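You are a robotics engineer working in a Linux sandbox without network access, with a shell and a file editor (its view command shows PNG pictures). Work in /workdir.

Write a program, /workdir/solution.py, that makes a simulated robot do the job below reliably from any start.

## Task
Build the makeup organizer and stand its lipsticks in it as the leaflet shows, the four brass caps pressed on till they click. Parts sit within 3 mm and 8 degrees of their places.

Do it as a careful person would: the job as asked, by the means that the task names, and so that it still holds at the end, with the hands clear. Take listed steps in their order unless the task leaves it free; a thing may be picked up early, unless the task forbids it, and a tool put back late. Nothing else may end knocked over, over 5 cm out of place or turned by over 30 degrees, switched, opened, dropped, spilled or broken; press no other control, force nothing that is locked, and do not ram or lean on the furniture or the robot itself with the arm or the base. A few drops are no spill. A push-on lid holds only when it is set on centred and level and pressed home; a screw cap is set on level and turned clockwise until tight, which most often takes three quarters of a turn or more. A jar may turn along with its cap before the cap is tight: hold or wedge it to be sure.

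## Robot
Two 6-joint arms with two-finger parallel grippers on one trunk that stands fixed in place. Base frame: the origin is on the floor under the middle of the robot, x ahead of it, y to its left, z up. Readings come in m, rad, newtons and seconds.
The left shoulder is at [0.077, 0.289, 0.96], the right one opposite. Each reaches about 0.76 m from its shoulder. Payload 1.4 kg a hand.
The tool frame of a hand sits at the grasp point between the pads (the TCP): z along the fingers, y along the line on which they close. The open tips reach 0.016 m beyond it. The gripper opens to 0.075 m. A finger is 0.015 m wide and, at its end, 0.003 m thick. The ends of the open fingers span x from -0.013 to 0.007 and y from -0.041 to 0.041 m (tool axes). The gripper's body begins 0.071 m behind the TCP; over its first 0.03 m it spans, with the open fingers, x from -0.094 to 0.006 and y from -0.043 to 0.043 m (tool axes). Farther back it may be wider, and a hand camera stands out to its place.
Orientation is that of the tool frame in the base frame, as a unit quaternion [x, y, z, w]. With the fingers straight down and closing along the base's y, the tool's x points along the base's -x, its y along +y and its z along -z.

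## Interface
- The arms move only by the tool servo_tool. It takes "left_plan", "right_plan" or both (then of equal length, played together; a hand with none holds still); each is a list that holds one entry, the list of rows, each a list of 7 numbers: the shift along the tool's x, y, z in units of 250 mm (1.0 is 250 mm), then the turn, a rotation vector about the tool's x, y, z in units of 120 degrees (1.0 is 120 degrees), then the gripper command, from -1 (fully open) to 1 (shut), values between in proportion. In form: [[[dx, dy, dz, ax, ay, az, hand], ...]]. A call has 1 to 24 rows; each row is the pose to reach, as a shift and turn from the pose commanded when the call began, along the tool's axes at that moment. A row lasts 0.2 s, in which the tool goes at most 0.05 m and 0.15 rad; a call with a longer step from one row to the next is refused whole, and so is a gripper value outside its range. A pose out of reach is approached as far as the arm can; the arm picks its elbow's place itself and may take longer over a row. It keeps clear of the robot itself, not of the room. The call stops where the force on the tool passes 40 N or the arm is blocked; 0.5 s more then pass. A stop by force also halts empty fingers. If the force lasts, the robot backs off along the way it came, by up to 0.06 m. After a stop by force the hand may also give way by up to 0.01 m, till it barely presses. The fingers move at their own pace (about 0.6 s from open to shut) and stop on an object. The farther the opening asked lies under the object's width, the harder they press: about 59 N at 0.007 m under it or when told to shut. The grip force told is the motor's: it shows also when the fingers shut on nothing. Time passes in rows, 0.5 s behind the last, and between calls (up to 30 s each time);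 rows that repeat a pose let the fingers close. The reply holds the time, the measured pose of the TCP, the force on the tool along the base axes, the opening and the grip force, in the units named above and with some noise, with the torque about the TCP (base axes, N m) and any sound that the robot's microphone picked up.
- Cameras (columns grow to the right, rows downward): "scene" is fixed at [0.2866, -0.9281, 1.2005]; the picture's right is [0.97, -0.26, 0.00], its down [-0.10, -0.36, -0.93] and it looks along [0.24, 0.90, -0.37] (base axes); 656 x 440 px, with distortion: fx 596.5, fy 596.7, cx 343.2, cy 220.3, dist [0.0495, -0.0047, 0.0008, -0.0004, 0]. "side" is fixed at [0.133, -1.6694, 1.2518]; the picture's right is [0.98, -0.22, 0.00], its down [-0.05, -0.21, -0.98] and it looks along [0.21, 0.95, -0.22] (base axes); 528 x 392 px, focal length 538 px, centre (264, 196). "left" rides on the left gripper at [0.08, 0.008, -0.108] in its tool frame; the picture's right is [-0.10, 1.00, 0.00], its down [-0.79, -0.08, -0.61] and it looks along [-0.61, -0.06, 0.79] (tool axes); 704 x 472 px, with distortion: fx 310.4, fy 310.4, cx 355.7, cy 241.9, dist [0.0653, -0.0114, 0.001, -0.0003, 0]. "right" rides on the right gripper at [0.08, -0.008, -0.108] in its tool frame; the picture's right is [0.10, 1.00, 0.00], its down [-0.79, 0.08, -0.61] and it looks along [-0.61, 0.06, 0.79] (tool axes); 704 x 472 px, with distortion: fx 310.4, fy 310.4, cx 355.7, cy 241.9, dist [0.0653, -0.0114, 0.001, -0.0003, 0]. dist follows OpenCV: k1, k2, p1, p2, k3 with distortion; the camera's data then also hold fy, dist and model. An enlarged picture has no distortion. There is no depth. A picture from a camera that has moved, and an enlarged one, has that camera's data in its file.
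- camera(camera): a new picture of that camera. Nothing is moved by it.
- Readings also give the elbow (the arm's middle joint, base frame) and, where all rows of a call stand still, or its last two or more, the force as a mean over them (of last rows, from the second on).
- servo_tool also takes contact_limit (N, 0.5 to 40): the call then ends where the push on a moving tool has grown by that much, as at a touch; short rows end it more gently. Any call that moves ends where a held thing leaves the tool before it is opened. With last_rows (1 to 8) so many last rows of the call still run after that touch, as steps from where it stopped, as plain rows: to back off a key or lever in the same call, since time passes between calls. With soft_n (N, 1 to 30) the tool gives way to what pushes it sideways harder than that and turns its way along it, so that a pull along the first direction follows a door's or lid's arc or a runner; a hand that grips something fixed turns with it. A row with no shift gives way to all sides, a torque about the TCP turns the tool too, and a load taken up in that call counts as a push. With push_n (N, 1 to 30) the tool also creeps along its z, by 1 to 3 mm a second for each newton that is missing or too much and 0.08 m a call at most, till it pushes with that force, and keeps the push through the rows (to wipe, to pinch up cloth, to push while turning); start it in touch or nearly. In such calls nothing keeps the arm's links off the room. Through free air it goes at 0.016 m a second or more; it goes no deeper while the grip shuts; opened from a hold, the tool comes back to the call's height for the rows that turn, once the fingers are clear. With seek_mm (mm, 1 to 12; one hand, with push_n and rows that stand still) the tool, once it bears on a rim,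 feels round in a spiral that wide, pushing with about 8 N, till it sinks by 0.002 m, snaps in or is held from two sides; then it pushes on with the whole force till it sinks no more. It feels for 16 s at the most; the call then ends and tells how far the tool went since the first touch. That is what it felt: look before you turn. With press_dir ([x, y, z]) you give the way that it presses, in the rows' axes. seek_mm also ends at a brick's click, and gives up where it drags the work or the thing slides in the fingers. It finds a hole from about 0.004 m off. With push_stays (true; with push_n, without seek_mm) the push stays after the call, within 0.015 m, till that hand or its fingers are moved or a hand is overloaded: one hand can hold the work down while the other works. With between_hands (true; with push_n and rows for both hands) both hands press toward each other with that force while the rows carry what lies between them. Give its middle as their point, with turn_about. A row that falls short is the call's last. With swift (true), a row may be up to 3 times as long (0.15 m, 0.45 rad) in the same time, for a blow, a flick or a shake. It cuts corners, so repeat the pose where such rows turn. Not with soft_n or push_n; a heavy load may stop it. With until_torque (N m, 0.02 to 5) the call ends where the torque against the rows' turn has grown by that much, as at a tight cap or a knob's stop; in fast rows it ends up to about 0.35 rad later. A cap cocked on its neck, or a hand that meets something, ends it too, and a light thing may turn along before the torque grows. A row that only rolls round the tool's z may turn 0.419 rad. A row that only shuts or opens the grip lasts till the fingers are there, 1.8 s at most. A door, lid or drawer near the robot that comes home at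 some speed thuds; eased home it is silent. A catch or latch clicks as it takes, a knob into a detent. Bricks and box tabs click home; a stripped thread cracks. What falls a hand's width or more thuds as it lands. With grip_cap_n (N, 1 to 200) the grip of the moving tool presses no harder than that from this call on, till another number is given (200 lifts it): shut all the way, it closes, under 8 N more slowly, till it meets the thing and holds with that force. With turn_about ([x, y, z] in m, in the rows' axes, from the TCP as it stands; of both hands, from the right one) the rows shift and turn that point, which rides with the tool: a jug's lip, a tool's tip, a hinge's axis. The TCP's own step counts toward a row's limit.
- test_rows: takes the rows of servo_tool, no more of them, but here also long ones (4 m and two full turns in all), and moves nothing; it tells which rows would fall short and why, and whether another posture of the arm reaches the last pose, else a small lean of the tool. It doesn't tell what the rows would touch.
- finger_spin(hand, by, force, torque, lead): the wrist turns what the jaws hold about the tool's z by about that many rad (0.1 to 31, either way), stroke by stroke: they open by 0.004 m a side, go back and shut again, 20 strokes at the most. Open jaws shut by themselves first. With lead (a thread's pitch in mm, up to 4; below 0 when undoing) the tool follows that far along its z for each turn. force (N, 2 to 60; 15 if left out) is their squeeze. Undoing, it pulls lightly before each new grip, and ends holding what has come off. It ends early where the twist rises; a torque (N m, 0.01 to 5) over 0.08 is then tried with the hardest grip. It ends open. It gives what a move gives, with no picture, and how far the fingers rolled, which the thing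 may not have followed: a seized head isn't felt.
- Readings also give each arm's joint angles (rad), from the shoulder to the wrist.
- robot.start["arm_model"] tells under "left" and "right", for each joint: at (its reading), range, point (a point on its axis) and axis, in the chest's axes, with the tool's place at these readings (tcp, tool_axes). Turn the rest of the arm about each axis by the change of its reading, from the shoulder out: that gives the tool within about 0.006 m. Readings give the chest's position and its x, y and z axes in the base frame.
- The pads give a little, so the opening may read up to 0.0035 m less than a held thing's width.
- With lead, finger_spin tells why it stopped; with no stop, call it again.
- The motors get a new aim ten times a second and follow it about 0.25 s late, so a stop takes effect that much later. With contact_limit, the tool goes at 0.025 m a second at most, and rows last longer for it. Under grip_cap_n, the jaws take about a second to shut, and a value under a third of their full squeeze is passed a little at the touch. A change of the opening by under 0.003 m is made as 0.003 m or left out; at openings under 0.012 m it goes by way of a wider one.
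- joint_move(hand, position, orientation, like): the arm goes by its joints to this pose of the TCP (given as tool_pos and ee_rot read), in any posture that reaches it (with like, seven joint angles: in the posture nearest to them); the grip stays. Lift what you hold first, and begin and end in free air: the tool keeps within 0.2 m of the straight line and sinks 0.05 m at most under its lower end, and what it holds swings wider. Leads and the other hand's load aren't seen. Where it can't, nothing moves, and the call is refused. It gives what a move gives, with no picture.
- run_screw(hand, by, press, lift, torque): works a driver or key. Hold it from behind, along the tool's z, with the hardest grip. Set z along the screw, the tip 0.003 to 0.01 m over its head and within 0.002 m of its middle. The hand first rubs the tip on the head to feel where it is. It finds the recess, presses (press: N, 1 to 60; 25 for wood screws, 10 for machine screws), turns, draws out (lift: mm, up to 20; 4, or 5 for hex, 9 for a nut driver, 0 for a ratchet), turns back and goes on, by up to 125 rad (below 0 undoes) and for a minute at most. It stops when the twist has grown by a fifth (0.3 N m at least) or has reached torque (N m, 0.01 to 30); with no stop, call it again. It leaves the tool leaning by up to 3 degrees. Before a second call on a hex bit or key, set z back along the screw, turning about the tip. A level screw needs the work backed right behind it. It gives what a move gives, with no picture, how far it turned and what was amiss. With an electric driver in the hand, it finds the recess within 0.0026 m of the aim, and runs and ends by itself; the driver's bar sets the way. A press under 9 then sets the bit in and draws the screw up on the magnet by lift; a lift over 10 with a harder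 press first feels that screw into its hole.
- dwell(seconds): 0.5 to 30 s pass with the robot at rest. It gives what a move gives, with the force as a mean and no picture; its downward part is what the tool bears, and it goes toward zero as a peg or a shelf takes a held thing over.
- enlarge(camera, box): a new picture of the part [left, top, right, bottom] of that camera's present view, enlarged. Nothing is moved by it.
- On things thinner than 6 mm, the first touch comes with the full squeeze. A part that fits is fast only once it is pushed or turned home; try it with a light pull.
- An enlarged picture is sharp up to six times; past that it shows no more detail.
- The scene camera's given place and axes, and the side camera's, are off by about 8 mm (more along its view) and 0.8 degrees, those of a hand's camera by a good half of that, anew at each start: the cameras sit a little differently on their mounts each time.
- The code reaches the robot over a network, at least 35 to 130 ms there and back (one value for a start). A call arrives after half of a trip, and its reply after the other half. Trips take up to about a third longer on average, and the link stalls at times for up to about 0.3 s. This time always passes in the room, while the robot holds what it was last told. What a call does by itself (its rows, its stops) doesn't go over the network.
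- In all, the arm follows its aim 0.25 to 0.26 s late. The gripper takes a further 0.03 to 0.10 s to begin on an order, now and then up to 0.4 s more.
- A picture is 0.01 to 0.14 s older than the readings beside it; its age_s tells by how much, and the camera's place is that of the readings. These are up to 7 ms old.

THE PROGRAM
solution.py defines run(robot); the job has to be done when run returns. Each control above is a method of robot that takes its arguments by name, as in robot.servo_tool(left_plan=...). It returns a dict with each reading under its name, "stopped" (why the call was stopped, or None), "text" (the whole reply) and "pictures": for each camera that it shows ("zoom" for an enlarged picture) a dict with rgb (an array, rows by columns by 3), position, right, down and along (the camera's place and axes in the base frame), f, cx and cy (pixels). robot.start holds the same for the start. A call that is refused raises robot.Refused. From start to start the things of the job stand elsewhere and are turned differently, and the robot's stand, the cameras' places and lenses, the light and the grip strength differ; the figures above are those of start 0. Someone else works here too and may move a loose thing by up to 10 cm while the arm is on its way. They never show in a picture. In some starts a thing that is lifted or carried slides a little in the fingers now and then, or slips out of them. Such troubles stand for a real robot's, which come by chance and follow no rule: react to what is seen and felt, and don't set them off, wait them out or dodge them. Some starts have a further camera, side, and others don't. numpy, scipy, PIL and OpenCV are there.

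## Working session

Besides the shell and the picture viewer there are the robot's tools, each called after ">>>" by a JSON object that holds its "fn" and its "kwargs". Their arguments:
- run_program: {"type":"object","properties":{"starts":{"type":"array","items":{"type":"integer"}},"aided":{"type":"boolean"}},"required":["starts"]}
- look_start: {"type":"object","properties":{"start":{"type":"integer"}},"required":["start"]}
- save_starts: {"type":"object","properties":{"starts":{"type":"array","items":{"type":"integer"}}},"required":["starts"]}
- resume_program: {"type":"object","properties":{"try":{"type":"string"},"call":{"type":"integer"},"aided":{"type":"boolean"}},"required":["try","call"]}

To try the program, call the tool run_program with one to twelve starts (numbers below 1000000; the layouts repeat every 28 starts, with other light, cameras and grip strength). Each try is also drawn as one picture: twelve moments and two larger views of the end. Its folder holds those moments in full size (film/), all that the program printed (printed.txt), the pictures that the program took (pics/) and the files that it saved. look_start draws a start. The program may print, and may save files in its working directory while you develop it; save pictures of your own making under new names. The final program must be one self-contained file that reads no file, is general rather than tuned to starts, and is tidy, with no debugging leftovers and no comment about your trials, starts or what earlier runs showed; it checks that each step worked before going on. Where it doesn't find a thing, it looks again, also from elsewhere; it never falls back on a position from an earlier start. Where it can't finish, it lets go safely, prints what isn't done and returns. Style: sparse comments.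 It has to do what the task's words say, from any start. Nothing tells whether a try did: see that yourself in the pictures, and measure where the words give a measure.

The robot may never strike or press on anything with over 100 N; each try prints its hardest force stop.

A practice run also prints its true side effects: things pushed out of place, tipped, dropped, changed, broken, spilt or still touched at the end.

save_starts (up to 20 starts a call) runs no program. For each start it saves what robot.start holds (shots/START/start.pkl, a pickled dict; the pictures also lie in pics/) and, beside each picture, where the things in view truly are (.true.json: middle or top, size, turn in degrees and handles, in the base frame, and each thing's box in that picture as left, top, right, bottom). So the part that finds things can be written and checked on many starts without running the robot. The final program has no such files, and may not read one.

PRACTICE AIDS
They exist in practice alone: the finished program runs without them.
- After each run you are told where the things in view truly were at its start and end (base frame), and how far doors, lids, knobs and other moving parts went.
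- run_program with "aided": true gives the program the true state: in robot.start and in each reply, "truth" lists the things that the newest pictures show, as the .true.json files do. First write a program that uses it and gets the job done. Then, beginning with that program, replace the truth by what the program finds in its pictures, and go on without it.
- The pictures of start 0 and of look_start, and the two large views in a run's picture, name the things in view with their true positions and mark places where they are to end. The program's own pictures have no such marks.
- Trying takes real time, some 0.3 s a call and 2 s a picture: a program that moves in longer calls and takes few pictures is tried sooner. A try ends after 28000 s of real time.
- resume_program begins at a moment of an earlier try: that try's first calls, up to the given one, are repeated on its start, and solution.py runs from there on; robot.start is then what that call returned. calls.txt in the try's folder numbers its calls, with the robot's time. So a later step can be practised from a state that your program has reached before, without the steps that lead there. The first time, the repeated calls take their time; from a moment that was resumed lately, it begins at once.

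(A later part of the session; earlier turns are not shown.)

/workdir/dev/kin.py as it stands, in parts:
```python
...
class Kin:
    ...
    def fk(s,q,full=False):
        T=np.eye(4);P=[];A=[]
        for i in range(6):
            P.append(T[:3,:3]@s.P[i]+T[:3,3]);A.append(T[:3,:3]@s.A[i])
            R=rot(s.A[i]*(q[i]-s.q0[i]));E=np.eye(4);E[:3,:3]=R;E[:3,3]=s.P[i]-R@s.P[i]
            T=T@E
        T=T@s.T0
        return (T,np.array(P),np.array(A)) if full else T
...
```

```bash
cd /workdir; d=$(ls -d runs/* | tail -1); cat $d/printed.txt | cut -c1-250 | head -150; ls $d $d/pics
```

```text
servo_tool  1.9 [] None 1.4
   err [-0.0027 -0.0033  0.0043] [-0.91 -0.1  -0.08] [-4.7, 1.7, -0.8]
time_s: 1.4
left_tool_pos: [0.3973, 0.1467, 0.9543]
left_ee_rot: [0.0, 0.996, -0.008, 0.088]
left_force: [-4.7, 1.7, -0.8]
left_moment: [-0.07, 0.01, 0.07]
left_finger_gap: 0.075
left_grasp_force: 0.0
left_joint angles: [0.405, 0.379, 0.0, 1.459, 1.136, 1.627, 0.401]
left_elbow: [0.168, 0.2538, 1.2049]
right_tool_pos: [0.2532, -0.4761, 1.0051]
right_ee_rot: [0.003, 1.0, -0.009, -0.001]
right_force: [0.1, -0.9, 0.1]
right_moment: [0.02, 0.03, -0.01]
right_finger_gap: 0.075
right_grasp_force: 0.0
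right_joint angles: [-0.632, 0.084, 0.0, 1.637, 1.41, 1.585, -0.627]
right_elbow: [0.094, -0.3252, 1.223]
left joints allow a turn about the tool's z of: [2.618, -1.571]
chest position: [0.0001, 0.0, 0.96]
chest axes: [[1.0, 0.0, 0.0], [0.0, 1.0, 0.0], [0.0, 0.0, 1.0]]
joint_move {'hand': 'left', 'position': [0.35, 0.4, 0.98], 'orientation': [0.0, 0.9961946980917454, 0.0, 0.08715574274765815]} 1.64 [] None 2.7
   err [ 0.0055  0.0016 -0.0007] [ 0.78 -0.33  0.3 ] [4.4, 0.9, 1.6]
time_s: 2.7
left_tool_pos: [0.3555, 0.4016, 0.9793]
left_ee_rot: [-0.002, 0.996, 0.007, 0.09]
left_force: [4.4, 0.9, 1.6]
left_moment: [0.11, -0.08, 0.08]
left_finger_gap: 0.075
left_grasp_force: 0.0
left_joint angles: [-0.312, 0.15, 0.0, 1.651, 1.166, 1.529, -0.304]
left_elbow: [0.1168, 0.318, 1.2208]
right_tool_pos: [0.2533, -0.476, 1.0051]
right_ee_rot: [0.003, 1.0, -0.009, -0.001]
right_force: [0.0, 0.3, 0.6]
right_moment: [0.02, 0.02, 0.02]
right_finger_gap: 0.075
right_grasp_force: 0.0
right_joint angles: [-0.63, 0.084, 0.0, 1.637, 1.41, 1.585, -0.627]
right_elbow: [0.094, -0.3252, 1.223]
chest position: [0.0001, 0.0, 0.96]
chest axes: [[1.0, 0.0001, 0.0], [-0.0001, 1.0, 0.0], [0.0, 0.0, 1.0]]
camera {'camera': 'left'} 2.09 ['left'] None None
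taken ['stopped', 'text', 'taken', 'truth', 'pictures']
dwell {'seconds': 0.5} 1.08 [] None 3.8
time_s: 3.8
left_tool_pos: [0.354, 0.4021, 0.9786]
left_ee_rot: [-0.002, 0.996, 0.007, 0.088]
left_force: [2.0, 1.6, 0.4]
left_mean force: [4.38, 0.91, 1.33]
left_moment: [0.08, -0.06, 0.06]
left_finger_gap: 0.075
left_grasp_force: 0.2
left_joint angles: [-0.314, 0.148, 0.0, 1.655, 1.166, 1.531, -0.305]
left_elbow: [0.116, 0.3182, 1.221]
right_tool_pos: [0.2532, -0.4762, 1.0052]
right_ee_rot: [0.003, 1.0, -0.009, -0.001]
right_force: [0.4, 0.8, -0.4]
right_mean force: [0.13, 0.32, -0.06]
right_moment: [0.03, 0.02, 0.01]
right_finger_gap: 0.075
right_grasp_force: 0.1
right_joint angles: [-0.632, 0.084, 0.0, 1.637, 1.41, 1.585, -0.627]
right_elbow: [0.094, -0.3252, 1.223]
chest position: [0.0001, 0.0, 0.96]
chest axes: [[1.0, 0.0, 0.0], [0.0, 1.0, 0.0], [0.0, 0.0, 1.0]]
joint_move {'hand': 'left', 'position': [0.62, 0.33, 0.92], 'orientation': [0.0, 0.9659258262890682, 0.0, 0.2588190451025207]} 1.96 [] None 5.2
   err [-0.0034 -0.0005  0.0068] [-0.13  0.09 -0.39] [-11.2, 0.4, -1.6]
camera {'camera': 'left'} 2.28 ['left'] None None
joint_move {'hand': 'left', 'position': [0.5, 0.33, 0.9], 'orientation': [0.0, 0.9961946980917454, 0.0, 0.08715574274765815]} 1.4 [] None 6.3
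   err [ 0.0033 -0.0025 -0.0065] [-0.35  0.13  0.08] [2.1, 0.0, -2.0]
camera {'camera': 'left'} 1.57 ['left'] None None
joint_move {'hand': 'left', 'position': [0.35, 0.4, 0.98], 'orientation': [0.0, 0.9961946980917454, 0.0, 0.08715574274765815]} 1.86 [] None 7.5
   err [0.0038 0.0022 0.0009] [ 0.65 -0.67  0.4 ] [4.8, 0.1, 2.1]
servo_tool  2.75 [] None 9.9
   err [-0.0053 -0.0002  0.002 ] [0.46 0.71 0.04] [-8.8, -0.4, -3.1]
servo_tool  1.03 [] None 10.7
   err [ 0.0002 -0.0002  0.0009] [ 0.09 -0.1   0.24] [-5.5, -1.4, -0.8]
servo_tool  1.74 [] None 11.5
   err [ 0.0013 -0.0009  0.0012] [-0.09 -0.44 -0.24] [-0.2, -0.7, 0.4]
servo_tool  0.9 [] None 12.3
   err [0.0014 0.0001 0.0006] [-0.24 -0.44  0.09] [-2.6, -0.8, 0.1]
servo_tool  1.02 [] None 13.1
   err [ 0.      0.0003 -0.0018] [-0.12  0.02  0.1 ] [-4.6, -0.2, -1.7]
servo_tool  2.95 [] None 15.3
   err [-0.0022 -0.0024  0.0009] [ 0.3   0.91 -0.33] [-10.3, -4.7, -3.0]
camera {'camera': 'right'} 1.56 ['right'] None None
enlarge {'camera': 'right', 'box': [200, 100, 500, 300]} 1.29 ['zoom'] None None
2.38 times; it has an f, cx and cy of its own
test_rows {'right_plan': [[[0, 0, 0.1, 0, 0, 0, -1], [0, 0, 2, 0, 0, 0, -1]]]} 0.35 [] None None
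right hand would fall short: row 2 (row 2: the arm is stretched; short by 0.333 m and 0.0 rad; no clear posture reaches the last pose from here) ['stopped', 'text', 'right hand would fall short', 'truth', 'pictures']
runs/004_start0:
calls.txt
film
film.png
log.pkl
pics
printed.txt
solution.py

runs/004_start0/pics:
000_left.json
000_left.png
000_right.json
000_right.png
000_scene.json
000_scene.png
000_side.json
000_side.png
003_left.json
003_left.png
007_left.json
007_left.png
009_left.json
009_left.png
018_right.json
018_right.png
019_zoom.json
019_zoom.png
```

```bash
cd /workdir; cat > dev/mont.py <<'E'
import sys,cv2,numpy as np,os
# mont.py out cols width files...
out,cols,w=sys.argv[1],int(sys.argv[2]),int(sys.argv[3]); fs=sys.argv[4:]
ims=[]
for f in fs:
    im=cv2.imread(f); h=int(w*472/704)
    im=cv2.resize(im,(w,h),interpolation=cv2.INTER_AREA if im.shape[1]>w else cv2.INTER_CUBIC)
    cv2.putText(im,os.path.basename(f)[:-4],(4,14),0,.5,(0,255,255),1,cv2.LINE_AA); ims.append(im)
while len(ims)%cols: ims.append(ims[0]*0)
cv2.imwrite(out,np.vstack([np.hstack(ims[i:i+cols]) for i in range(0,len(ims),cols)]))
E
cd runs/004_start0/pics; python3 /workdir/dev/mont.py /tmp/a.png 2 704 007_left.png 009_left.png 018_right.png 019_zoom.png; cat 018_right.json 019_zoom.json
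```

```text
{"position": [0.4353, -0.1513, 0.9861], "right": [-0.415, 0.9091, -0.0374], "down": [0.3427, 0.1943, 0.9191], "along": [0.8428, 0.3686, -0.3921], "f": 310.4, "cx": 355.7, "cy": 241.9, "fy": 310.4, "dist": [0.0653, -0.0114, 0.001, -0.0003, 0], "model": "radial", "age_s": 0.047}{"position": [0.4353, -0.1512, 0.9861], "right": [-0.4151, 0.909, -0.0373], "down": [0.3426, 0.1942, 0.9192], "along": [0.8428, 0.3688, -0.392], "f": 739.4, "cx": 364.8, "cy": 334.8, "age_s": 0.027}
```

View /tmp/a.png

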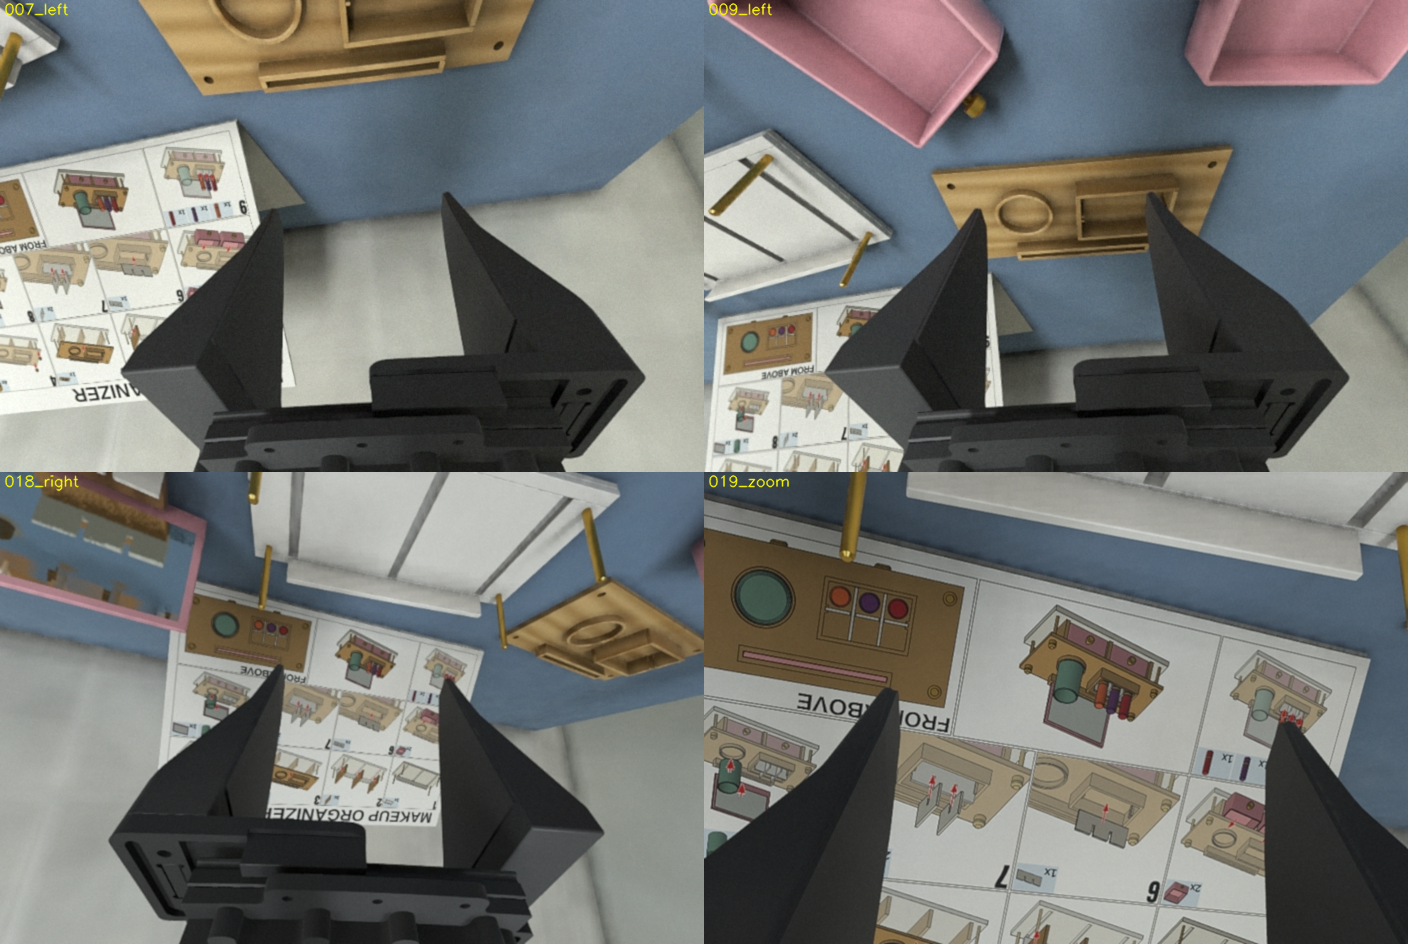

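```bash
cd /workdir; cat > dev/lib0.py <<'E'
import cv2, numpy as np, time, pickle
from scipy.spatial.transform import Rotation as Ro
np.set_printoptions(precision=4,suppress=True,linewidth=200)
def rot(v): return Ro.from_rotvec(v).as_matrix()
def tool(yaw,tilt,side=0):
    return rot([0,0,np.radians(yaw)])@rot([np.radians(side),0,0])@rot([0,-np.radians(tilt),0])@np.diag([-1.,1,-1])
def ik(h,p,R):
    s=1 if h=='left' else -1
    W=np.array(p)-.1663*R[:,2]-.044*R[:,0]-[.06,.3*s,.96]
    ph=np.arctan2(W[1],W[0]); r=np.array([np.cos(ph),np.sin(ph),0]); t=np.array([-r[1],r[0],0])
    z=R[:,2]; pit=np.arctan2(z@r,-z[2]); a=np.arcsin(z@t)
    u=np.hypot(W[0],W[1])-.02-.074*np.sin(pit); v=W[2]+.074*np.cos(pit)
    D=np.hypot(u,v); L1,L2=.264,np.hypot(.245,.06)
    if D>L1+L2: return None,D
    q2=np.arctan2(u,v)-np.arccos((D*D+L1*L1-L2*L2)/(2*D*L1))
    q3=np.arccos((D*D-L1*L1-L2*L2)/(2*L1*L2))+np.arctan2(.06,.245)
    q4=np.pi-pit-q2-q3
    n=r*np.cos(pit)+np.array([0,0,1])*np.sin(pit)
    q6=np.arctan2(np.cross(-n,R[:,0])@-z,-n@R[:,0])
    return np.array([-s*ph,q2,q3,q4,np.pi/2+s*a,s*q6]),D
LO=np.array([-2.583,-1.536,.035,-1.536,.035,-2.06]);HI=np.array([3.019,2.059,3.054,1.536,3.107,2.06])
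def ok(h,p,R,m=.03):
    q,D=ik(h,p,R); return q is not None and D<.508 and (q>LO+m).all() and (q<HI-m).all()
def proj(pic,X):
    X=np.atleast_2d(X)-pic['position']; z=X@pic['along']; x=X@pic['right']/z; y=X@pic['down']/z
    if 'dist' in pic:
        k1,k2,p1,p2,_=pic['dist']; r2=x*x+y*y; g=1+k1*r2+k2*r2*r2
        x,y=x*g+2*p1*x*y+p2*(r2+2*x*x),y*g+p1*(r2+2*y*y)+2*p2*x*y
    return np.c_[pic['f']*x+pic['cx'],pic.get('fy',pic['f'])*y+pic['cy']]
class Bot:
    def __init__(s,robot): s.robot=robot; s.r=robot.start; s.log=[]; s.n=0; s.g={'left':-1,'right':-1}
    def call(s,n,**k):
        t=time.time(); r=getattr(s.robot,n)(**k)
        if 'left_tool_pos' in r: s.r=r
        s.log.append((n,k,{a:b for a,b in r.items() if a!='pictures'},{c:{a:b for a,b in p.items() if a!='rgb'} for c,p in r['pictures'].items()},time.time()-t))
        if r['stopped']: print('STOP',r['stopped'])
        return r
    def pose(s,h): return np.array(s.r[h+'_tool_pos']),Ro.from_quat(s.r[h+'_ee_rot']).as_matrix()
    def move(s,h,p,R=None,g=None,step=.04,hold=0,**k):
        p0,R0=s.pose(h)
        if R is None: R=R0
        if g is not None: s.g[h]=g
        d=R0.T@(np.array(p)-p0); w=Ro.from_matrix(R0.T@R).as_rotvec()
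        n=min(24-hold,int(max(np.linalg.norm(d)/step,np.linalg.norm(w)/.14))+1)
        rows=[[*(d*min(i+1,n)/n/.25),*(w*min(i+1,n)/n/np.radians(120)),s.g[h]] for i in range(n+hold)]
        return s.call('servo_tool',**{h+'_plan':[[[float(x) for x in q] for q in rows]]},**k)
    def rel(s,h,d,w=(0,0,0),g=None,step=.04,hold=0,**k):
        p,R=s.pose(h); return s.move(h,p+d,rot(np.radians(w))@R,g,step,hold,**k)
    def jm(s,h,p,R):
        try: return s.call('joint_move',hand=h,position=[float(x) for x in p],orientation=[float(x) for x in Ro.from_matrix(R).as_quat()])
        except s.robot.Refused as e: print('refused',e)
    def cam(s,c): return s.call('camera',camera=c)['pictures'][c]
    def zoom(s,c,box): return s.call('enlarge',camera=c,box=[int(b) for b in box])['pictures']['zoom']
    def zoomat(s,c,pic,P,rad):
        u=proj(pic,P)[0]; r=pic['f']*rad/((np.array(P)-pic['position'])@pic['along']); H,W=pic['rgb'].shape[:2]
        r=min(r,H/2); u=np.clip(u,[r*1.49,r],[W-r*1.49,H-r])
        return s.zoom(c,[u[0]-r*1.49,u[1]-r,u[0]+r*1.49,u[1]+r])
    def view(s,h,P,yaw,tilt,dist,up=15,side=0):
        R=tool(yaw,tilt,side); a=np.radians(37.6-up)
        d=R@[-np.sin(a),0,np.cos(a)]
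        p=np.array(P)-d*dist-R@[.08,0,-.108]
        if not ok(h,p,R): print('unreachable',h,P,yaw,tilt,dist,p,ik(h,p,R)); return False
        return s.jm(h,p,R) is not None
    def save(s): pickle.dump(s.log,open('log.pkl','wb'))
def truth(r,name): return sorted([t for t in r['truth'] if name in t['name']],key=lambda t:t['centre'][1])
E
cat > /tmp/t.py <<'E'
import sys; sys.path.insert(0,'/workdir/dev')
from lib0 import *
from kin import Kin
st=pickle.load(open('/workdir/shots/0/start.pkl','rb'))
for h in('left','right'):
    k=Kin(st,h)
    for q in ([.3,.5,1.2,.8,1.2,.7],[-.4,.9,.6,.3,2.0,-1.7]):
        T=k.fk(q); print(q,ik(h,T[:3,3],T[:3,:3]))
L=pickle.load(open('/workdir/runs/004_start0/log.pkl','rb'))
print(L[2][2]['truth'])
E
python3 /tmp/t.py
```

```text
[0.3, 0.5, 1.2, 0.8, 1.2, 0.7] (array([0.3002, 0.501 , 1.1985, 0.8006, 1.1999, 0.6999]), np.float64(0.4581389694137228))
[-0.4, 0.9, 0.6, 0.3, 2.0, -1.7] (array([-0.3997,  0.9014,  0.5976,  0.3011,  2.0001, -1.7001]), np.float64(0.508021836534811))
[0.3, 0.5, 1.2, 0.8, 1.2, 0.7] (array([0.2996, 0.5004, 1.1995, 0.8002, 1.1997, 0.6998]), np.float64(0.45800892004670896))
[-0.4, 0.9, 0.6, 0.3, 2.0, -1.7] (array([-0.4001,  0.9007,  0.5986,  0.3007,  2.    , -1.7   ]), np.float64(0.5079744751789497))
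[{'name': 'organizer base', 'centre': [0.602, -0.023, 0.78], 'size': [0.27, 0.13, 0.08], 'yaw': -78.0, 'tilt': 0, 'foot_top_z': [0.74, 0.82]}, {'name': 'bamboo wall panel', 'centre': [0.464, -0.219, 0.773], 'size': [0.008, 0.11, 0.056], 'yaw': -83.0, 'tilt': 0, 'foot_top_z': [0.745, 0.801]}, {'name': 'bamboo wall panel', 'centre': [0.469, -0.264, 0.773], 'size': [0.008, 0.11, 0.056], 'yaw': -83.0, 'tilt': 0, 'foot_top_z': [0.745, 0.801]}, {'name': 'bamboo wall panel', 'centre': [0.475, -0.309, 0.773], 'size': [0.008, 0.11, 0.056], 'yaw': -83.0, 'tilt': 0, 'foot_top_z': [0.745, 0.801]}, {'name': 'organizer deck', 'centre': [0.642, 0.331, 0.755], 'size': [0.27, 0.13, 0.03], 'yaw': -94.0, 'tilt': 0, 'foot_top_z': [0.74, 0.77]}, {'name': 'small pink drawer', 'centre': [0.47, 0.469, 0.763], 'size': [0.09, 0.124, 0.047], 'yaw': -10.0, 'tilt': 0, 'foot_top_z': [0.74, 0.787]}, {'name': 'small pink drawer', 'centre': [0.457, 0.236, 0.763], 'size': [0.09, 0.124, 0.047], 'yaw': 124.0, 'tilt': 0, 'foot_top_z': [0.74, 0.787]}, {'name': 'long divider', 'centre': [0.641, -0.252, 0.762], 'size': [0.003, 0.083, 0.034], 'yaw': -3.0, 'tilt': 0, 'foot_top_z': [0.745, 0.779]}, {'name': 'short divider', 'centre': [0.48, -0.348, 0.762], 'size': [0.003, 0.054, 0.034], 'yaw': -83.0, 'tilt': 0, 'foot_top_z': [0.745, 0.779]}, {'name': 'short divider', 'centre': [0.485, -0.388, 0.762], 'size': [0.003, 0.054, 0.034], 'yaw': -83.0, 'tilt': 0, 'foot_top_z': [0.745, 0.779]}, {'name': 'framed mirror panel', 'centre': [0.681, -0.254, 0.8], 'size': [0.14, 0.005, 0.11], 'yaw': -93.0, 'tilt': 0, 'foot_top_z': [0.745, 0.855]}, {'name': 'green brush cup', 'centre': [0.612, -0.446, 0.777], 'size': [0.05, 0.05, 0.075], 'yaw': 54.0, 'tilt': 0, 'foot_top_z': [0.74, 0.815]}, {'name': 'red lipstick tube', 'centre':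 [0.451, 0.023, 0.778], 'size': [0.021, 0.021, 0.076], 'yaw': -92.0, 'tilt': 0, 'foot_top_z': [0.74, 0.816]}, {'name': 'purple lipstick tube', 'centre': [0.43, 0.079, 0.778], 'size': [0.021, 0.021, 0.076], 'yaw': 45.0, 'tilt': 0, 'foot_top_z': [0.74, 0.816]}, {'name': 'orange lipstick tube', 'centre': [0.459, -0.099, 0.778], 'size': [0.021, 0.021, 0.076], 'yaw': -102.0, 'tilt': 0, 'foot_top_z': [0.74, 0.816]}, {'name': 'brass rod cap', 'centre': [0.411, -0.007, 0.747], 'size': [0.014, 0.014, 0.014], 'yaw': -62.0, 'tilt': 0, 'foot_top_z': [0.74, 0.754]}]
```

```bash
cd /workdir; cat > /tmp/e.py <<'E'

def run(robot):
    b=Bot(robot); st=robot.start
    def V(h,P,yaw,tilt,dist,up,zs):
        if b.view(h,P,yaw,tilt,dist,up):
            b.call('dwell',seconds=.5)
            pic=b.cam(h)
            for Z,r in zs: b.zoomat(h,pic,Z,r)
    def loc(t,v): return np.array([*t['centre'][:2],.74])+rot([0,0,np.radians(t['yaw'])])@v
    B=truth(st,'base')[0]; D=truth(st,'deck')[0]; dr=truth(st,'drawer'); M=truth(st,'mirror')[0]; L=truth(st,'long')[0]; S=truth(st,'short'); W=truth(st,'wall')
    b.jm('left',[.35,.35,.98],tool(0,10))
    V('left',loc(D,[0,0,.02]),0,20,.26,22,[(loc(D,[0,0,.02]),.11),(loc(D,[-.05,0,.02]),.045),(loc(D,[.05,0,.02]),.045)])
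    V('left',loc(D,[0,0,.02]),0,38,.2,28,[(loc(D,[-.05,0,.02]),.05),(loc(D,[0,.04,.02]),.05)])
    V('left',loc(D,[0,0,.02]),-35,25,.26,20,[(loc(D,[-.05,0,.02]),.05)])
    V('left',loc(D,[0,0,.02]),35,25,.26,20,[(loc(D,[-.05,0,.02]),.05)])
    V('left',loc(dr[0],[0,0,.02]),0,5,.24,20,[(loc(dr[0],[0,0,.02]),.08)])
    V('left',loc(dr[1],[0,0,.02]),40,5,.24,20,[(loc(dr[1],[0,0,.02]),.08)])
    V('left',loc(dr[1],[0,0,.02]),70,0,.26,20,[(loc(dr[1],[0,0,.02]),.08)])
    V('left',loc(B,[0,0,.02]),-35,20,.3,20,[(loc(B,[0,0,.02]),.12)])
    b.jm('left',[.3,.4,.98],tool(0,10))
    V('right',loc(B,[0,0,.02]),15,20,.3,20,[(loc(B,[0,0,.02]),.12),(loc(B,[.11,-.04,.02]),.04),(loc(B,[0.11,.04,.02]),.04)])
    V('right',loc(B,[0,0,.02]),70,15,.32,20,[(loc(B,[0,0,.02]),.12)])
    V('right',loc(L,[0,0,.02]),0,20,.26,20,[(loc(L,[0,0,.02]),.06),(loc(M,[0,0,.06]),.09)])
    V('right',loc(L,[0,0,.02]),50,15,.28,20,[(loc(L,[0,0,.02]),.06)])
    V('right',loc(S[1],[0,0,.02]),0,5,.24,20,[(loc(S[1],[0,0,.02]),.05),(loc(W[1],[0,0,.02]),.07)])
    V('right',loc(S[0],[0,0,.02]),60,5,.26,15,[(loc(S[0],[0,0,.02]),.05)])
    V('right',[.411,-.007,.75],40,10,.25,15,[([.411,-.007,.75],.025),([.451,.023,.78],.05)])
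    b.save()
E
cat dev/lib0.py /tmp/e.py > solution.py
```

```text
(no output)
```

>>> {"fn": "run_program", "kwargs": {"starts": [0,28], "aided": true}}

```text
start 0: the program ran to its end; ended at 28 s after 46 calls; force stops 0; side effects: none; picture: runs/005_start0/film.png
truly, at the start (base frame, m): organizer base middle [0.602, -0.023, 0.78], turned -78.0 degrees; bamboo wall panel middle [0.464, -0.219, 0.773], turned -83.0 degrees; bamboo wall panel middle [0.469, -0.264, 0.773], turned -83.0 degrees; bamboo wall panel middle [0.475, -0.309, 0.773], turned -83.0 degrees; organizer deck middle [0.642, 0.331, 0.755], turned -94.0 degrees; small pink drawer middle [0.47, 0.469, 0.763], turned -10.0 degrees; small pink drawer middle [0.457, 0.236, 0.763], turned 124.0 degrees; long divider middle [0.641, -0.252, 0.762], turned -3.0 degrees; short divider middle [0.48, -0.348, 0.762], turned -83.0 degrees; short divider middle [0.485, -0.388, 0.762], turned -83.0 degrees; framed mirror panel middle [0.681, -0.254, 0.8], turned -93.0 degrees; green brush cup middle [0.612, -0.446, 0.777], turned 54.0 degrees; red lipstick tube middle [0.451, 0.023, 0.778], turned -92.0 degrees; purple lipstick tube middle [0.43, 0.079, 0.778], turned 45.0 degrees; orange lipstick tube middle [0.459, -0.099, 0.778], turned -102.0 degrees; brass rod cap middle [0.411, -0.007, 0.747], turned -62.0 degrees
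truly, at the end (base frame, m): organizer base middle [0.602, -0.023, 0.78], turned -78.0 degrees; bamboo wall panel middle [0.464, -0.219, 0.773], turned -83.0 degrees; bamboo wall panel middle [0.469, -0.264, 0.773], turned -83.0 degrees; bamboo wall panel middle [0.475, -0.309, 0.773], turned -83.0 degrees; organizer deck middle [0.642, 0.331, 0.755], turned -94.0 degrees; small pink drawer middle [0.47, 0.469, 0.763], turned -10.0 degrees; small pink drawer middle [0.457, 0.236, 0.763], turned 124.0 degrees; long divider middle [0.641, -0.252, 0.762], turned -3.0 degrees; short divider middle [0.48, -0.348, 0.762], turned -83.0 degrees; short divider middle [0.485, -0.388, 0.762], turned -83.0 degrees; framed mirror panel middle [0.681, -0.254, 0.8], turned -93.0 degrees; green brush cup middle [0.612, -0.446, 0.777], turned 54.0 degrees; red lipstick tube middle [0.451, 0.023, 0.778], turned -92.0 degrees; purple lipstick tube middle [0.43, 0.079, 0.778], turned 45.0 degrees; orange lipstick tube middle [0.459, -0.099, 0.778], turned -102.0 degrees; brass rod cap middle [0.411, -0.007, 0.747], turned -62.0 degrees
unreachable left [0.642 0.331 0.76 ] 0 20 0.26 [0.6028 0.331  0.8973] (array([-0.0587,  1.1415,  0.3954,  1.2562,  1.5507, -0.0552]), np.float64(0.5146856984982341))
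unreachable left [ 0.602 -0.023  0.76 ] -35 20 0.3 [0.5439 0.0177 0.9236] (None, np.float64(0.539745587995101))
unreachable right [ 0.602 -0.023  0.76 ] 15 20 0.3 [ 0.5335 -0.0414  0.9236] (None, np.float64(0.5216307985741134))
unreachable right [ 0.602 -0.023  0.76 ] 70 15 0.32 [ 0.579  -0.0861  0.946 ] (None, np.float64(0.5761087351228175))
unreachable right [ 0.641 -0.252  0.76 ] 50 15 0.28 [ 0.6117 -0.287   0.9123] (None, np.float64(0.5547931206933012))

start 28: the program ran to its end; ended at 30 s after 46 calls; force stops 0; side effects: none; picture: runs/005_start28/film.png
truly, at the start (base frame, m): organizer base middle [0.602, -0.023, 0.78], turned -78.0 degrees; bamboo wall panel middle [0.464, -0.219, 0.773], turned -83.0 degrees; bamboo wall panel middle [0.469, -0.264, 0.773], turned -83.0 degrees; bamboo wall panel middle [0.475, -0.309, 0.773], turned -83.0 degrees; organizer deck middle [0.642, 0.331, 0.755], turned -94.0 degrees; small pink drawer middle [0.47, 0.469, 0.763], turned -10.0 degrees; small pink drawer middle [0.457, 0.236, 0.763], turned 124.0 degrees; long divider middle [0.641, -0.252, 0.762], turned -3.0 degrees; short divider middle [0.48, -0.348, 0.762], turned -83.0 degrees; short divider middle [0.485, -0.388, 0.762], turned -83.0 degrees; framed mirror panel middle [0.681, -0.254, 0.8], turned -93.0 degrees; green brush cup middle [0.612, -0.446, 0.777], turned 54.0 degrees; red lipstick tube middle [0.451, 0.023, 0.778], turned -92.0 degrees; purple lipstick tube middle [0.43, 0.079, 0.778], turned 45.0 degrees; orange lipstick tube middle [0.459, -0.099, 0.778], turned -102.0 degrees; brass rod cap middle [0.411, -0.007, 0.747], turned -62.0 degrees
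truly, at the end (base frame, m): organizer base middle [0.602, -0.023, 0.78], turned -78.0 degrees; bamboo wall panel middle [0.464, -0.219, 0.773], turned -83.0 degrees; bamboo wall panel middle [0.469, -0.264, 0.773], turned -83.0 degrees; bamboo wall panel middle [0.475, -0.309, 0.773], turned -83.0 degrees; organizer deck middle [0.642, 0.331, 0.755], turned -94.0 degrees; small pink drawer middle [0.47, 0.469, 0.763], turned -10.0 degrees; small pink drawer middle [0.457, 0.236, 0.763], turned 124.0 degrees; long divider middle [0.641, -0.252, 0.762], turned -3.0 degrees; short divider middle [0.48, -0.348, 0.762], turned -83.0 degrees; short divider middle [0.485, -0.388, 0.762], turned -83.0 degrees; framed mirror panel middle [0.681, -0.254, 0.8], turned -93.0 degrees; green brush cup middle [0.612, -0.446, 0.777], turned 54.0 degrees; red lipstick tube middle [0.451, 0.023, 0.778], turned -92.0 degrees; purple lipstick tube middle [0.43, 0.079, 0.778], turned 45.0 degrees; orange lipstick tube middle [0.459, -0.099, 0.778], turned -102.0 degrees; brass rod cap middle [0.411, -0.007, 0.747], turned -62.0 degrees
unreachable left [0.642 0.331 0.76 ] 0 20 0.26 [0.6028 0.331  0.8973] (array([-0.0587,  1.1415,  0.3954,  1.2562,  1.5507, -0.0552]), np.float64(0.5146856984982341))
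unreachable left [ 0.602 -0.023  0.76 ] -35 20 0.3 [0.5439 0.0177 0.9236] (None, np.float64(0.539745587995101))
unreachable right [ 0.602 -0.023  0.76 ] 15 20 0.3 [ 0.5335 -0.0414  0.9236] (None, np.float64(0.5216307985741134))
unreachable right [ 0.602 -0.023  0.76 ] 70 15 0.32 [ 0.579  -0.0861  0.946 ] (None, np.float64(0.5761087351228175))
unreachable right [ 0.641 -0.252  0.76 ] 50 15 0.28 [ 0.6117 -0.287   0.9123] (None, np.float64(0.5547931206933012))
```

```bash
cd /workdir; ls runs; d=$(ls -d runs/*start0 | tail -1); cat $d/printed.txt | cut -c1-250 | head -50; ls $d/pics/*.png | xargs -n1 basename | tr '\n' ' '; python3 -c "
import pickle,glob
for d in sorted(glob.glob('runs/*'))[-2:]:
    L=pickle.load(open(d+'/log.pkl','rb')); print(d,sum(l[4] for l in L))"
```

```text
003_start10
004_start0
005_start0
005_start28
unreachable left [0.642 0.331 0.76 ] 0 20 0.26 [0.6028 0.331  0.8973] (array([-0.0587,  1.1415,  0.3954,  1.2562,  1.5507, -0.0552]), np.float64(0.5146856984982341))
unreachable left [ 0.602 -0.023  0.76 ] -35 20 0.3 [0.5439 0.0177 0.9236] (None, np.float64(0.539745587995101))
unreachable right [ 0.602 -0.023  0.76 ] 15 20 0.3 [ 0.5335 -0.0414  0.9236] (None, np.float64(0.5216307985741134))
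unreachable right [ 0.602 -0.023  0.76 ] 70 15 0.32 [ 0.579  -0.0861  0.946 ] (None, np.float64(0.5761087351228175))
unreachable right [ 0.641 -0.252  0.76 ] 50 15 0.28 [ 0.6117 -0.287   0.9123] (None, np.float64(0.5547931206933012))
000_left.png 000_right.png 000_scene.png 000_side.png 004_left.png 005_zoom.png 006_zoom.png 010_left.png 011_zoom.png 014_left.png 015_zoom.png 019_left.png 020_zoom.png 023_left.png 024_zoom.png 027_left.png 028_zoom.png 033_right.png 034_zoom.png 035_zoom.png 038_right.png 040_zoom.png 041_zoom.png 044_right.png 045_zoom.png 049_right.png 050_zoom.png 051_zoom.png runs/005_start0 74.36493372917175
runs/005_start28 78.50951027870178
```

```bash
cd /workdir/runs/005_start0/pics; python3 /workdir/dev/mont.py /tmp/a.png 3 660 005_zoom.png 006_zoom.png 011_zoom.png 015_zoom.png 020_zoom.png 024_zoom.png 028_zoom.png 034_zoom.png 035_zoom.png 040_zoom.png 045_zoom.png 050_zoom.png
```

```text
(no output)
```

View /tmp/a.png

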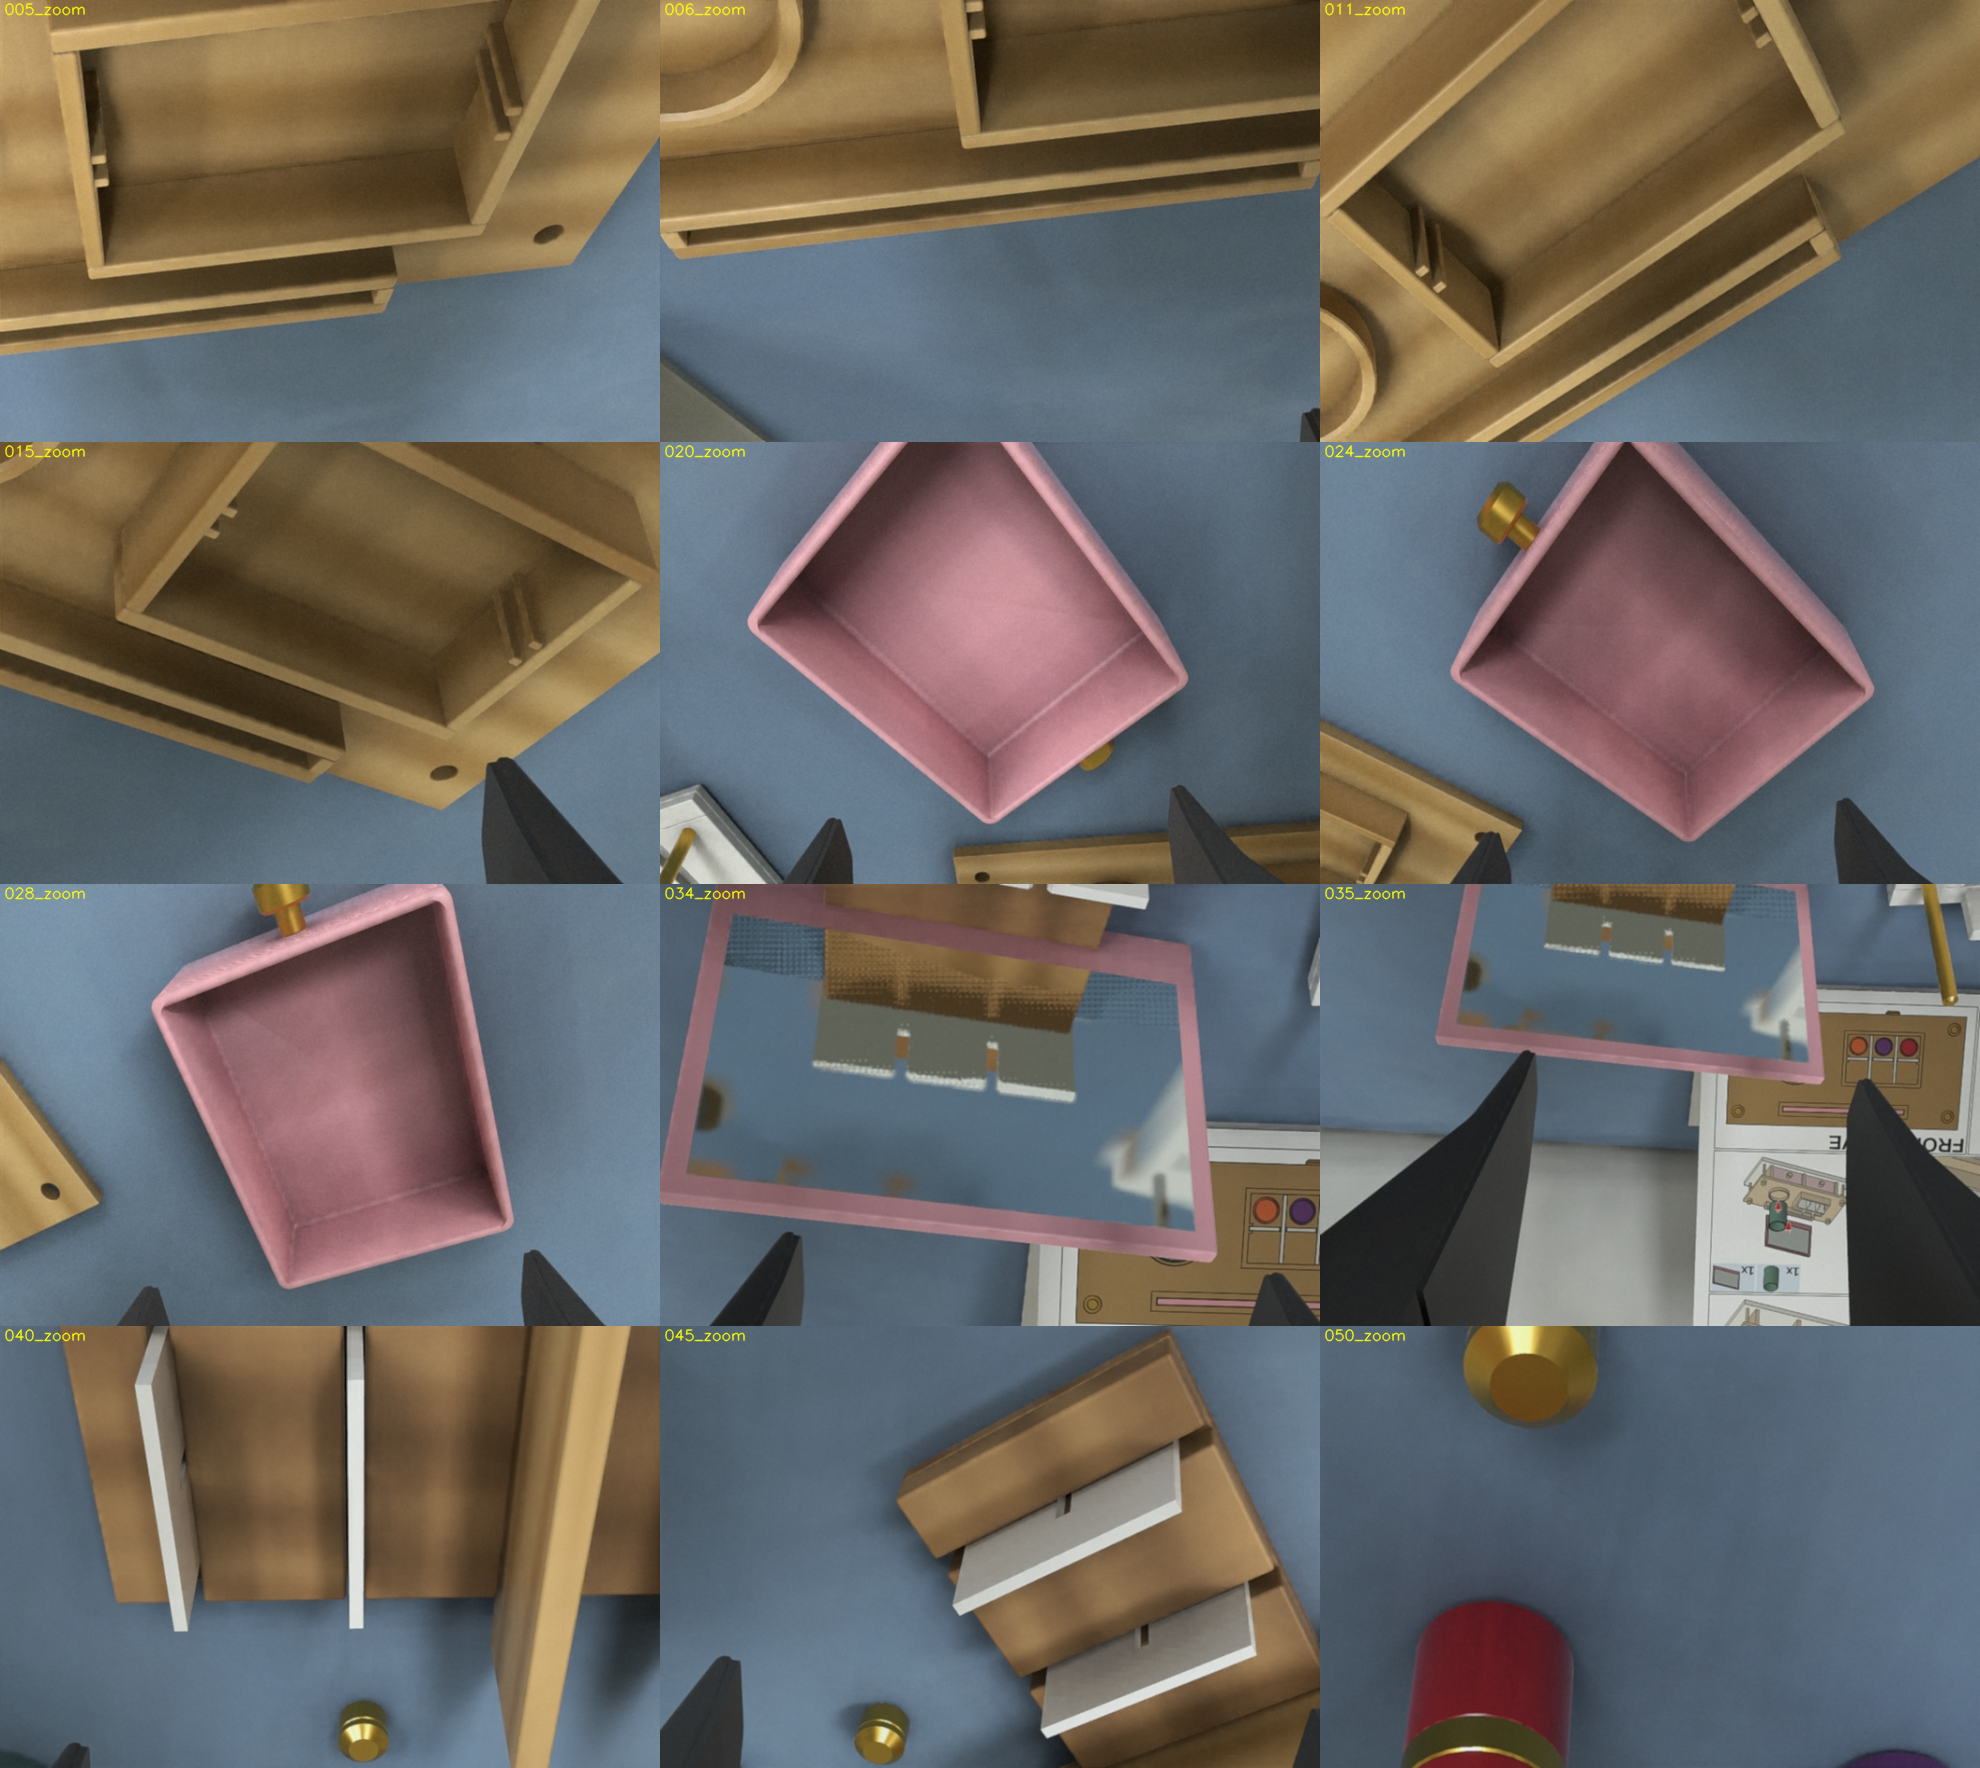

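```bash
cd /workdir; cat > /tmp/e.py <<'E'

def run(robot):
    b=Bot(robot); st=robot.start
    def V(h,P,yaw,tilt,dist,up,zs):
        for t in range(tilt,50,4):
            R=tool(yaw,t); a=np.radians(37.6-up); d=R@[-np.sin(a),0,np.cos(a)]
            if ok(h,np.array(P)-d*dist-R@[.08,0,-.108],R): break
        if b.view(h,P,yaw,t,dist,up):
            b.call('dwell',seconds=.5)
            pic=b.cam(h)
            for Z,r in zs: b.zoomat(h,pic,Z,r)
    def loc(t,v): return np.array([*t['centre'][:2],.74])+rot([0,0,np.radians(t['yaw'])])@v
    B=truth(st,'base')[0]; D=truth(st,'deck')[0]; dr=truth(st,'drawer'); M=truth(st,'mirror')[0]; L=truth(st,'long')[0]; S=truth(st,'short'); W=truth(st,'wall'); C=truth(st,'cup')[0]
    b.jm('left',[.35,.35,.98],tool(0,10))
    V('left',loc(D,[0,0,.02]),0,20,.3,12,[(loc(D,[0,0,.02]),.125),(loc(D,[.05,0,.02]),.06)])
    V('left',loc(B,[0,0,.02]),-35,20,.33,12,[(loc(B,[0,0,.02]),.15),(loc(B,[-.11,0,.02]),.07)])
    b.jm('left',[.3,.4,.98],tool(0,10))
    V('right',loc(B,[0,0,.02]),15,20,.33,12,[(loc(B,[0,0,.02]),.15),(loc(B,[.11,-.04,.02]),.055),(loc(B,[0,-.04,.02]),.055)])
    V('right',loc(B,[0,0,.02]),50,20,.33,12,[(loc(B,[0,0,.02]),.15)])
    V('right',loc(L,[0,0,.02]),0,20,.28,12,[(loc(L,[0,0,.02]),.07)])
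    V('right',loc(L,[0,0,.02]),40,20,.28,12,[(loc(L,[0,0,.02]),.07)])
    V('right',loc(C,[0,0,.04]),0,20,.28,12,[(loc(C,[0,0,.04]),.07)])
    h='right'
    def rows(L):
        r=b.call('servo_tool',right_plan=[[[float(x) for x in [*(np.array(d[:3])/.25),*(np.array(d[3:])/120),-1]] for d in L]])
    b.jm(h,[.45,-.15,.92],tool(15,15))
    for i in range(4): b.call('dwell',seconds=.5)
    b.call('dwell',seconds=3)
    for ax in range(3):
        e=np.zeros(6); e[ax]=.002
        for sg in [1]*5+[-1]*9+[1]*4: rows([e*sg])
    for ax in (3,5):
        e=np.zeros(6); e[ax]=.5
        for sg in [1]*4+[-1]*8+[1]*4: rows([e*sg])
    b.call('dwell',seconds=3)
    for ax in range(3):
        for sg in (1,-1):
            e=np.zeros(6); e[ax]=.01*sg; rows([e,2*e,3*e]); b.call('dwell',seconds=.5); b.call('dwell',seconds=1)
    b.save()
E
cat dev/lib0.py /tmp/e.py > solution.py
```

```text
(no output)
```

>>> {"fn": "run_program", "kwargs": {"starts": [0], "aided": true}}

```text
start 0: the program ran to its end; ended at 123 s after 145 calls; force stops 0; side effects: none; picture: runs/006_start0/film.png
truly, at the start (base frame, m): organizer base middle [0.602, -0.023, 0.78], turned -78.0 degrees; bamboo wall panel middle [0.464, -0.219, 0.773], turned -83.0 degrees; bamboo wall panel middle [0.469, -0.264, 0.773], turned -83.0 degrees; bamboo wall panel middle [0.475, -0.309, 0.773], turned -83.0 degrees; organizer deck middle [0.642, 0.331, 0.755], turned -94.0 degrees; small pink drawer middle [0.47, 0.469, 0.763], turned -10.0 degrees; small pink drawer middle [0.457, 0.236, 0.763], turned 124.0 degrees; long divider middle [0.641, -0.252, 0.762], turned -3.0 degrees; short divider middle [0.48, -0.348, 0.762], turned -83.0 degrees; short divider middle [0.485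, -0.388, 0.762], turned -83.0 degrees; framed mirror panel middle [0.681, -0.254, 0.8], turned -93.0 degrees; green brush cup middle [0.612, -0.446, 0.777], turned 54.0 degrees; red lipstick tube middle [0.451, 0.023, 0.778], turned -92.0 degrees; purple lipstick tube middle [0.43, 0.079, 0.778], turned 45.0 degrees; orange lipstick tube middle [0.459, -0.099, 0.778], turned -102.0 degrees; brass rod cap middle [0.411, -0.007, 0.747], turned -62.0 degrees
truly, at the end (base frame, m): organizer base middle [0.602, -0.023, 0.78], turned -78.0 degrees; bamboo wall panel middle [0.464, -0.219, 0.773], turned -83.0 degrees; bamboo wall panel middle [0.469, -0.264, 0.773], turned -83.0 degrees; bamboo wall panel middle [0.475, -0.309, 0.773], turned -83.0 degrees; organizer deck middle [0.642, 0.331, 0.755], turned -94.0 degrees; small pink drawer middle [0.47, 0.469, 0.763], turned -10.0 degrees; small pink drawer middle [0.457, 0.236, 0.763], turned 124.0 degrees; long divider middle [0.641, -0.252, 0.762], turned -3.0 degrees; short divider middle [0.48, -0.348, 0.762], turned -83.0 degrees; short divider middle [0.485, -0.388, 0.762], turned -83.0 degrees; framed mirror panel middle [0.681, -0.254, 0.8], turned -93.0 degrees; green brush cup middle [0.612, -0.446, 0.777], turned 54.0 degrees; red lipstick tube middle [0.451, 0.023, 0.778], turned -92.0 degrees; purple lipstick tube middle [0.43, 0.079, 0.778], turned 45.0 degrees; orange lipstick tube middle [0.459, -0.099, 0.778], turned -102.0 degrees; brass rod cap middle [0.411, -0.007, 0.747], turned -62.0 degrees
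```

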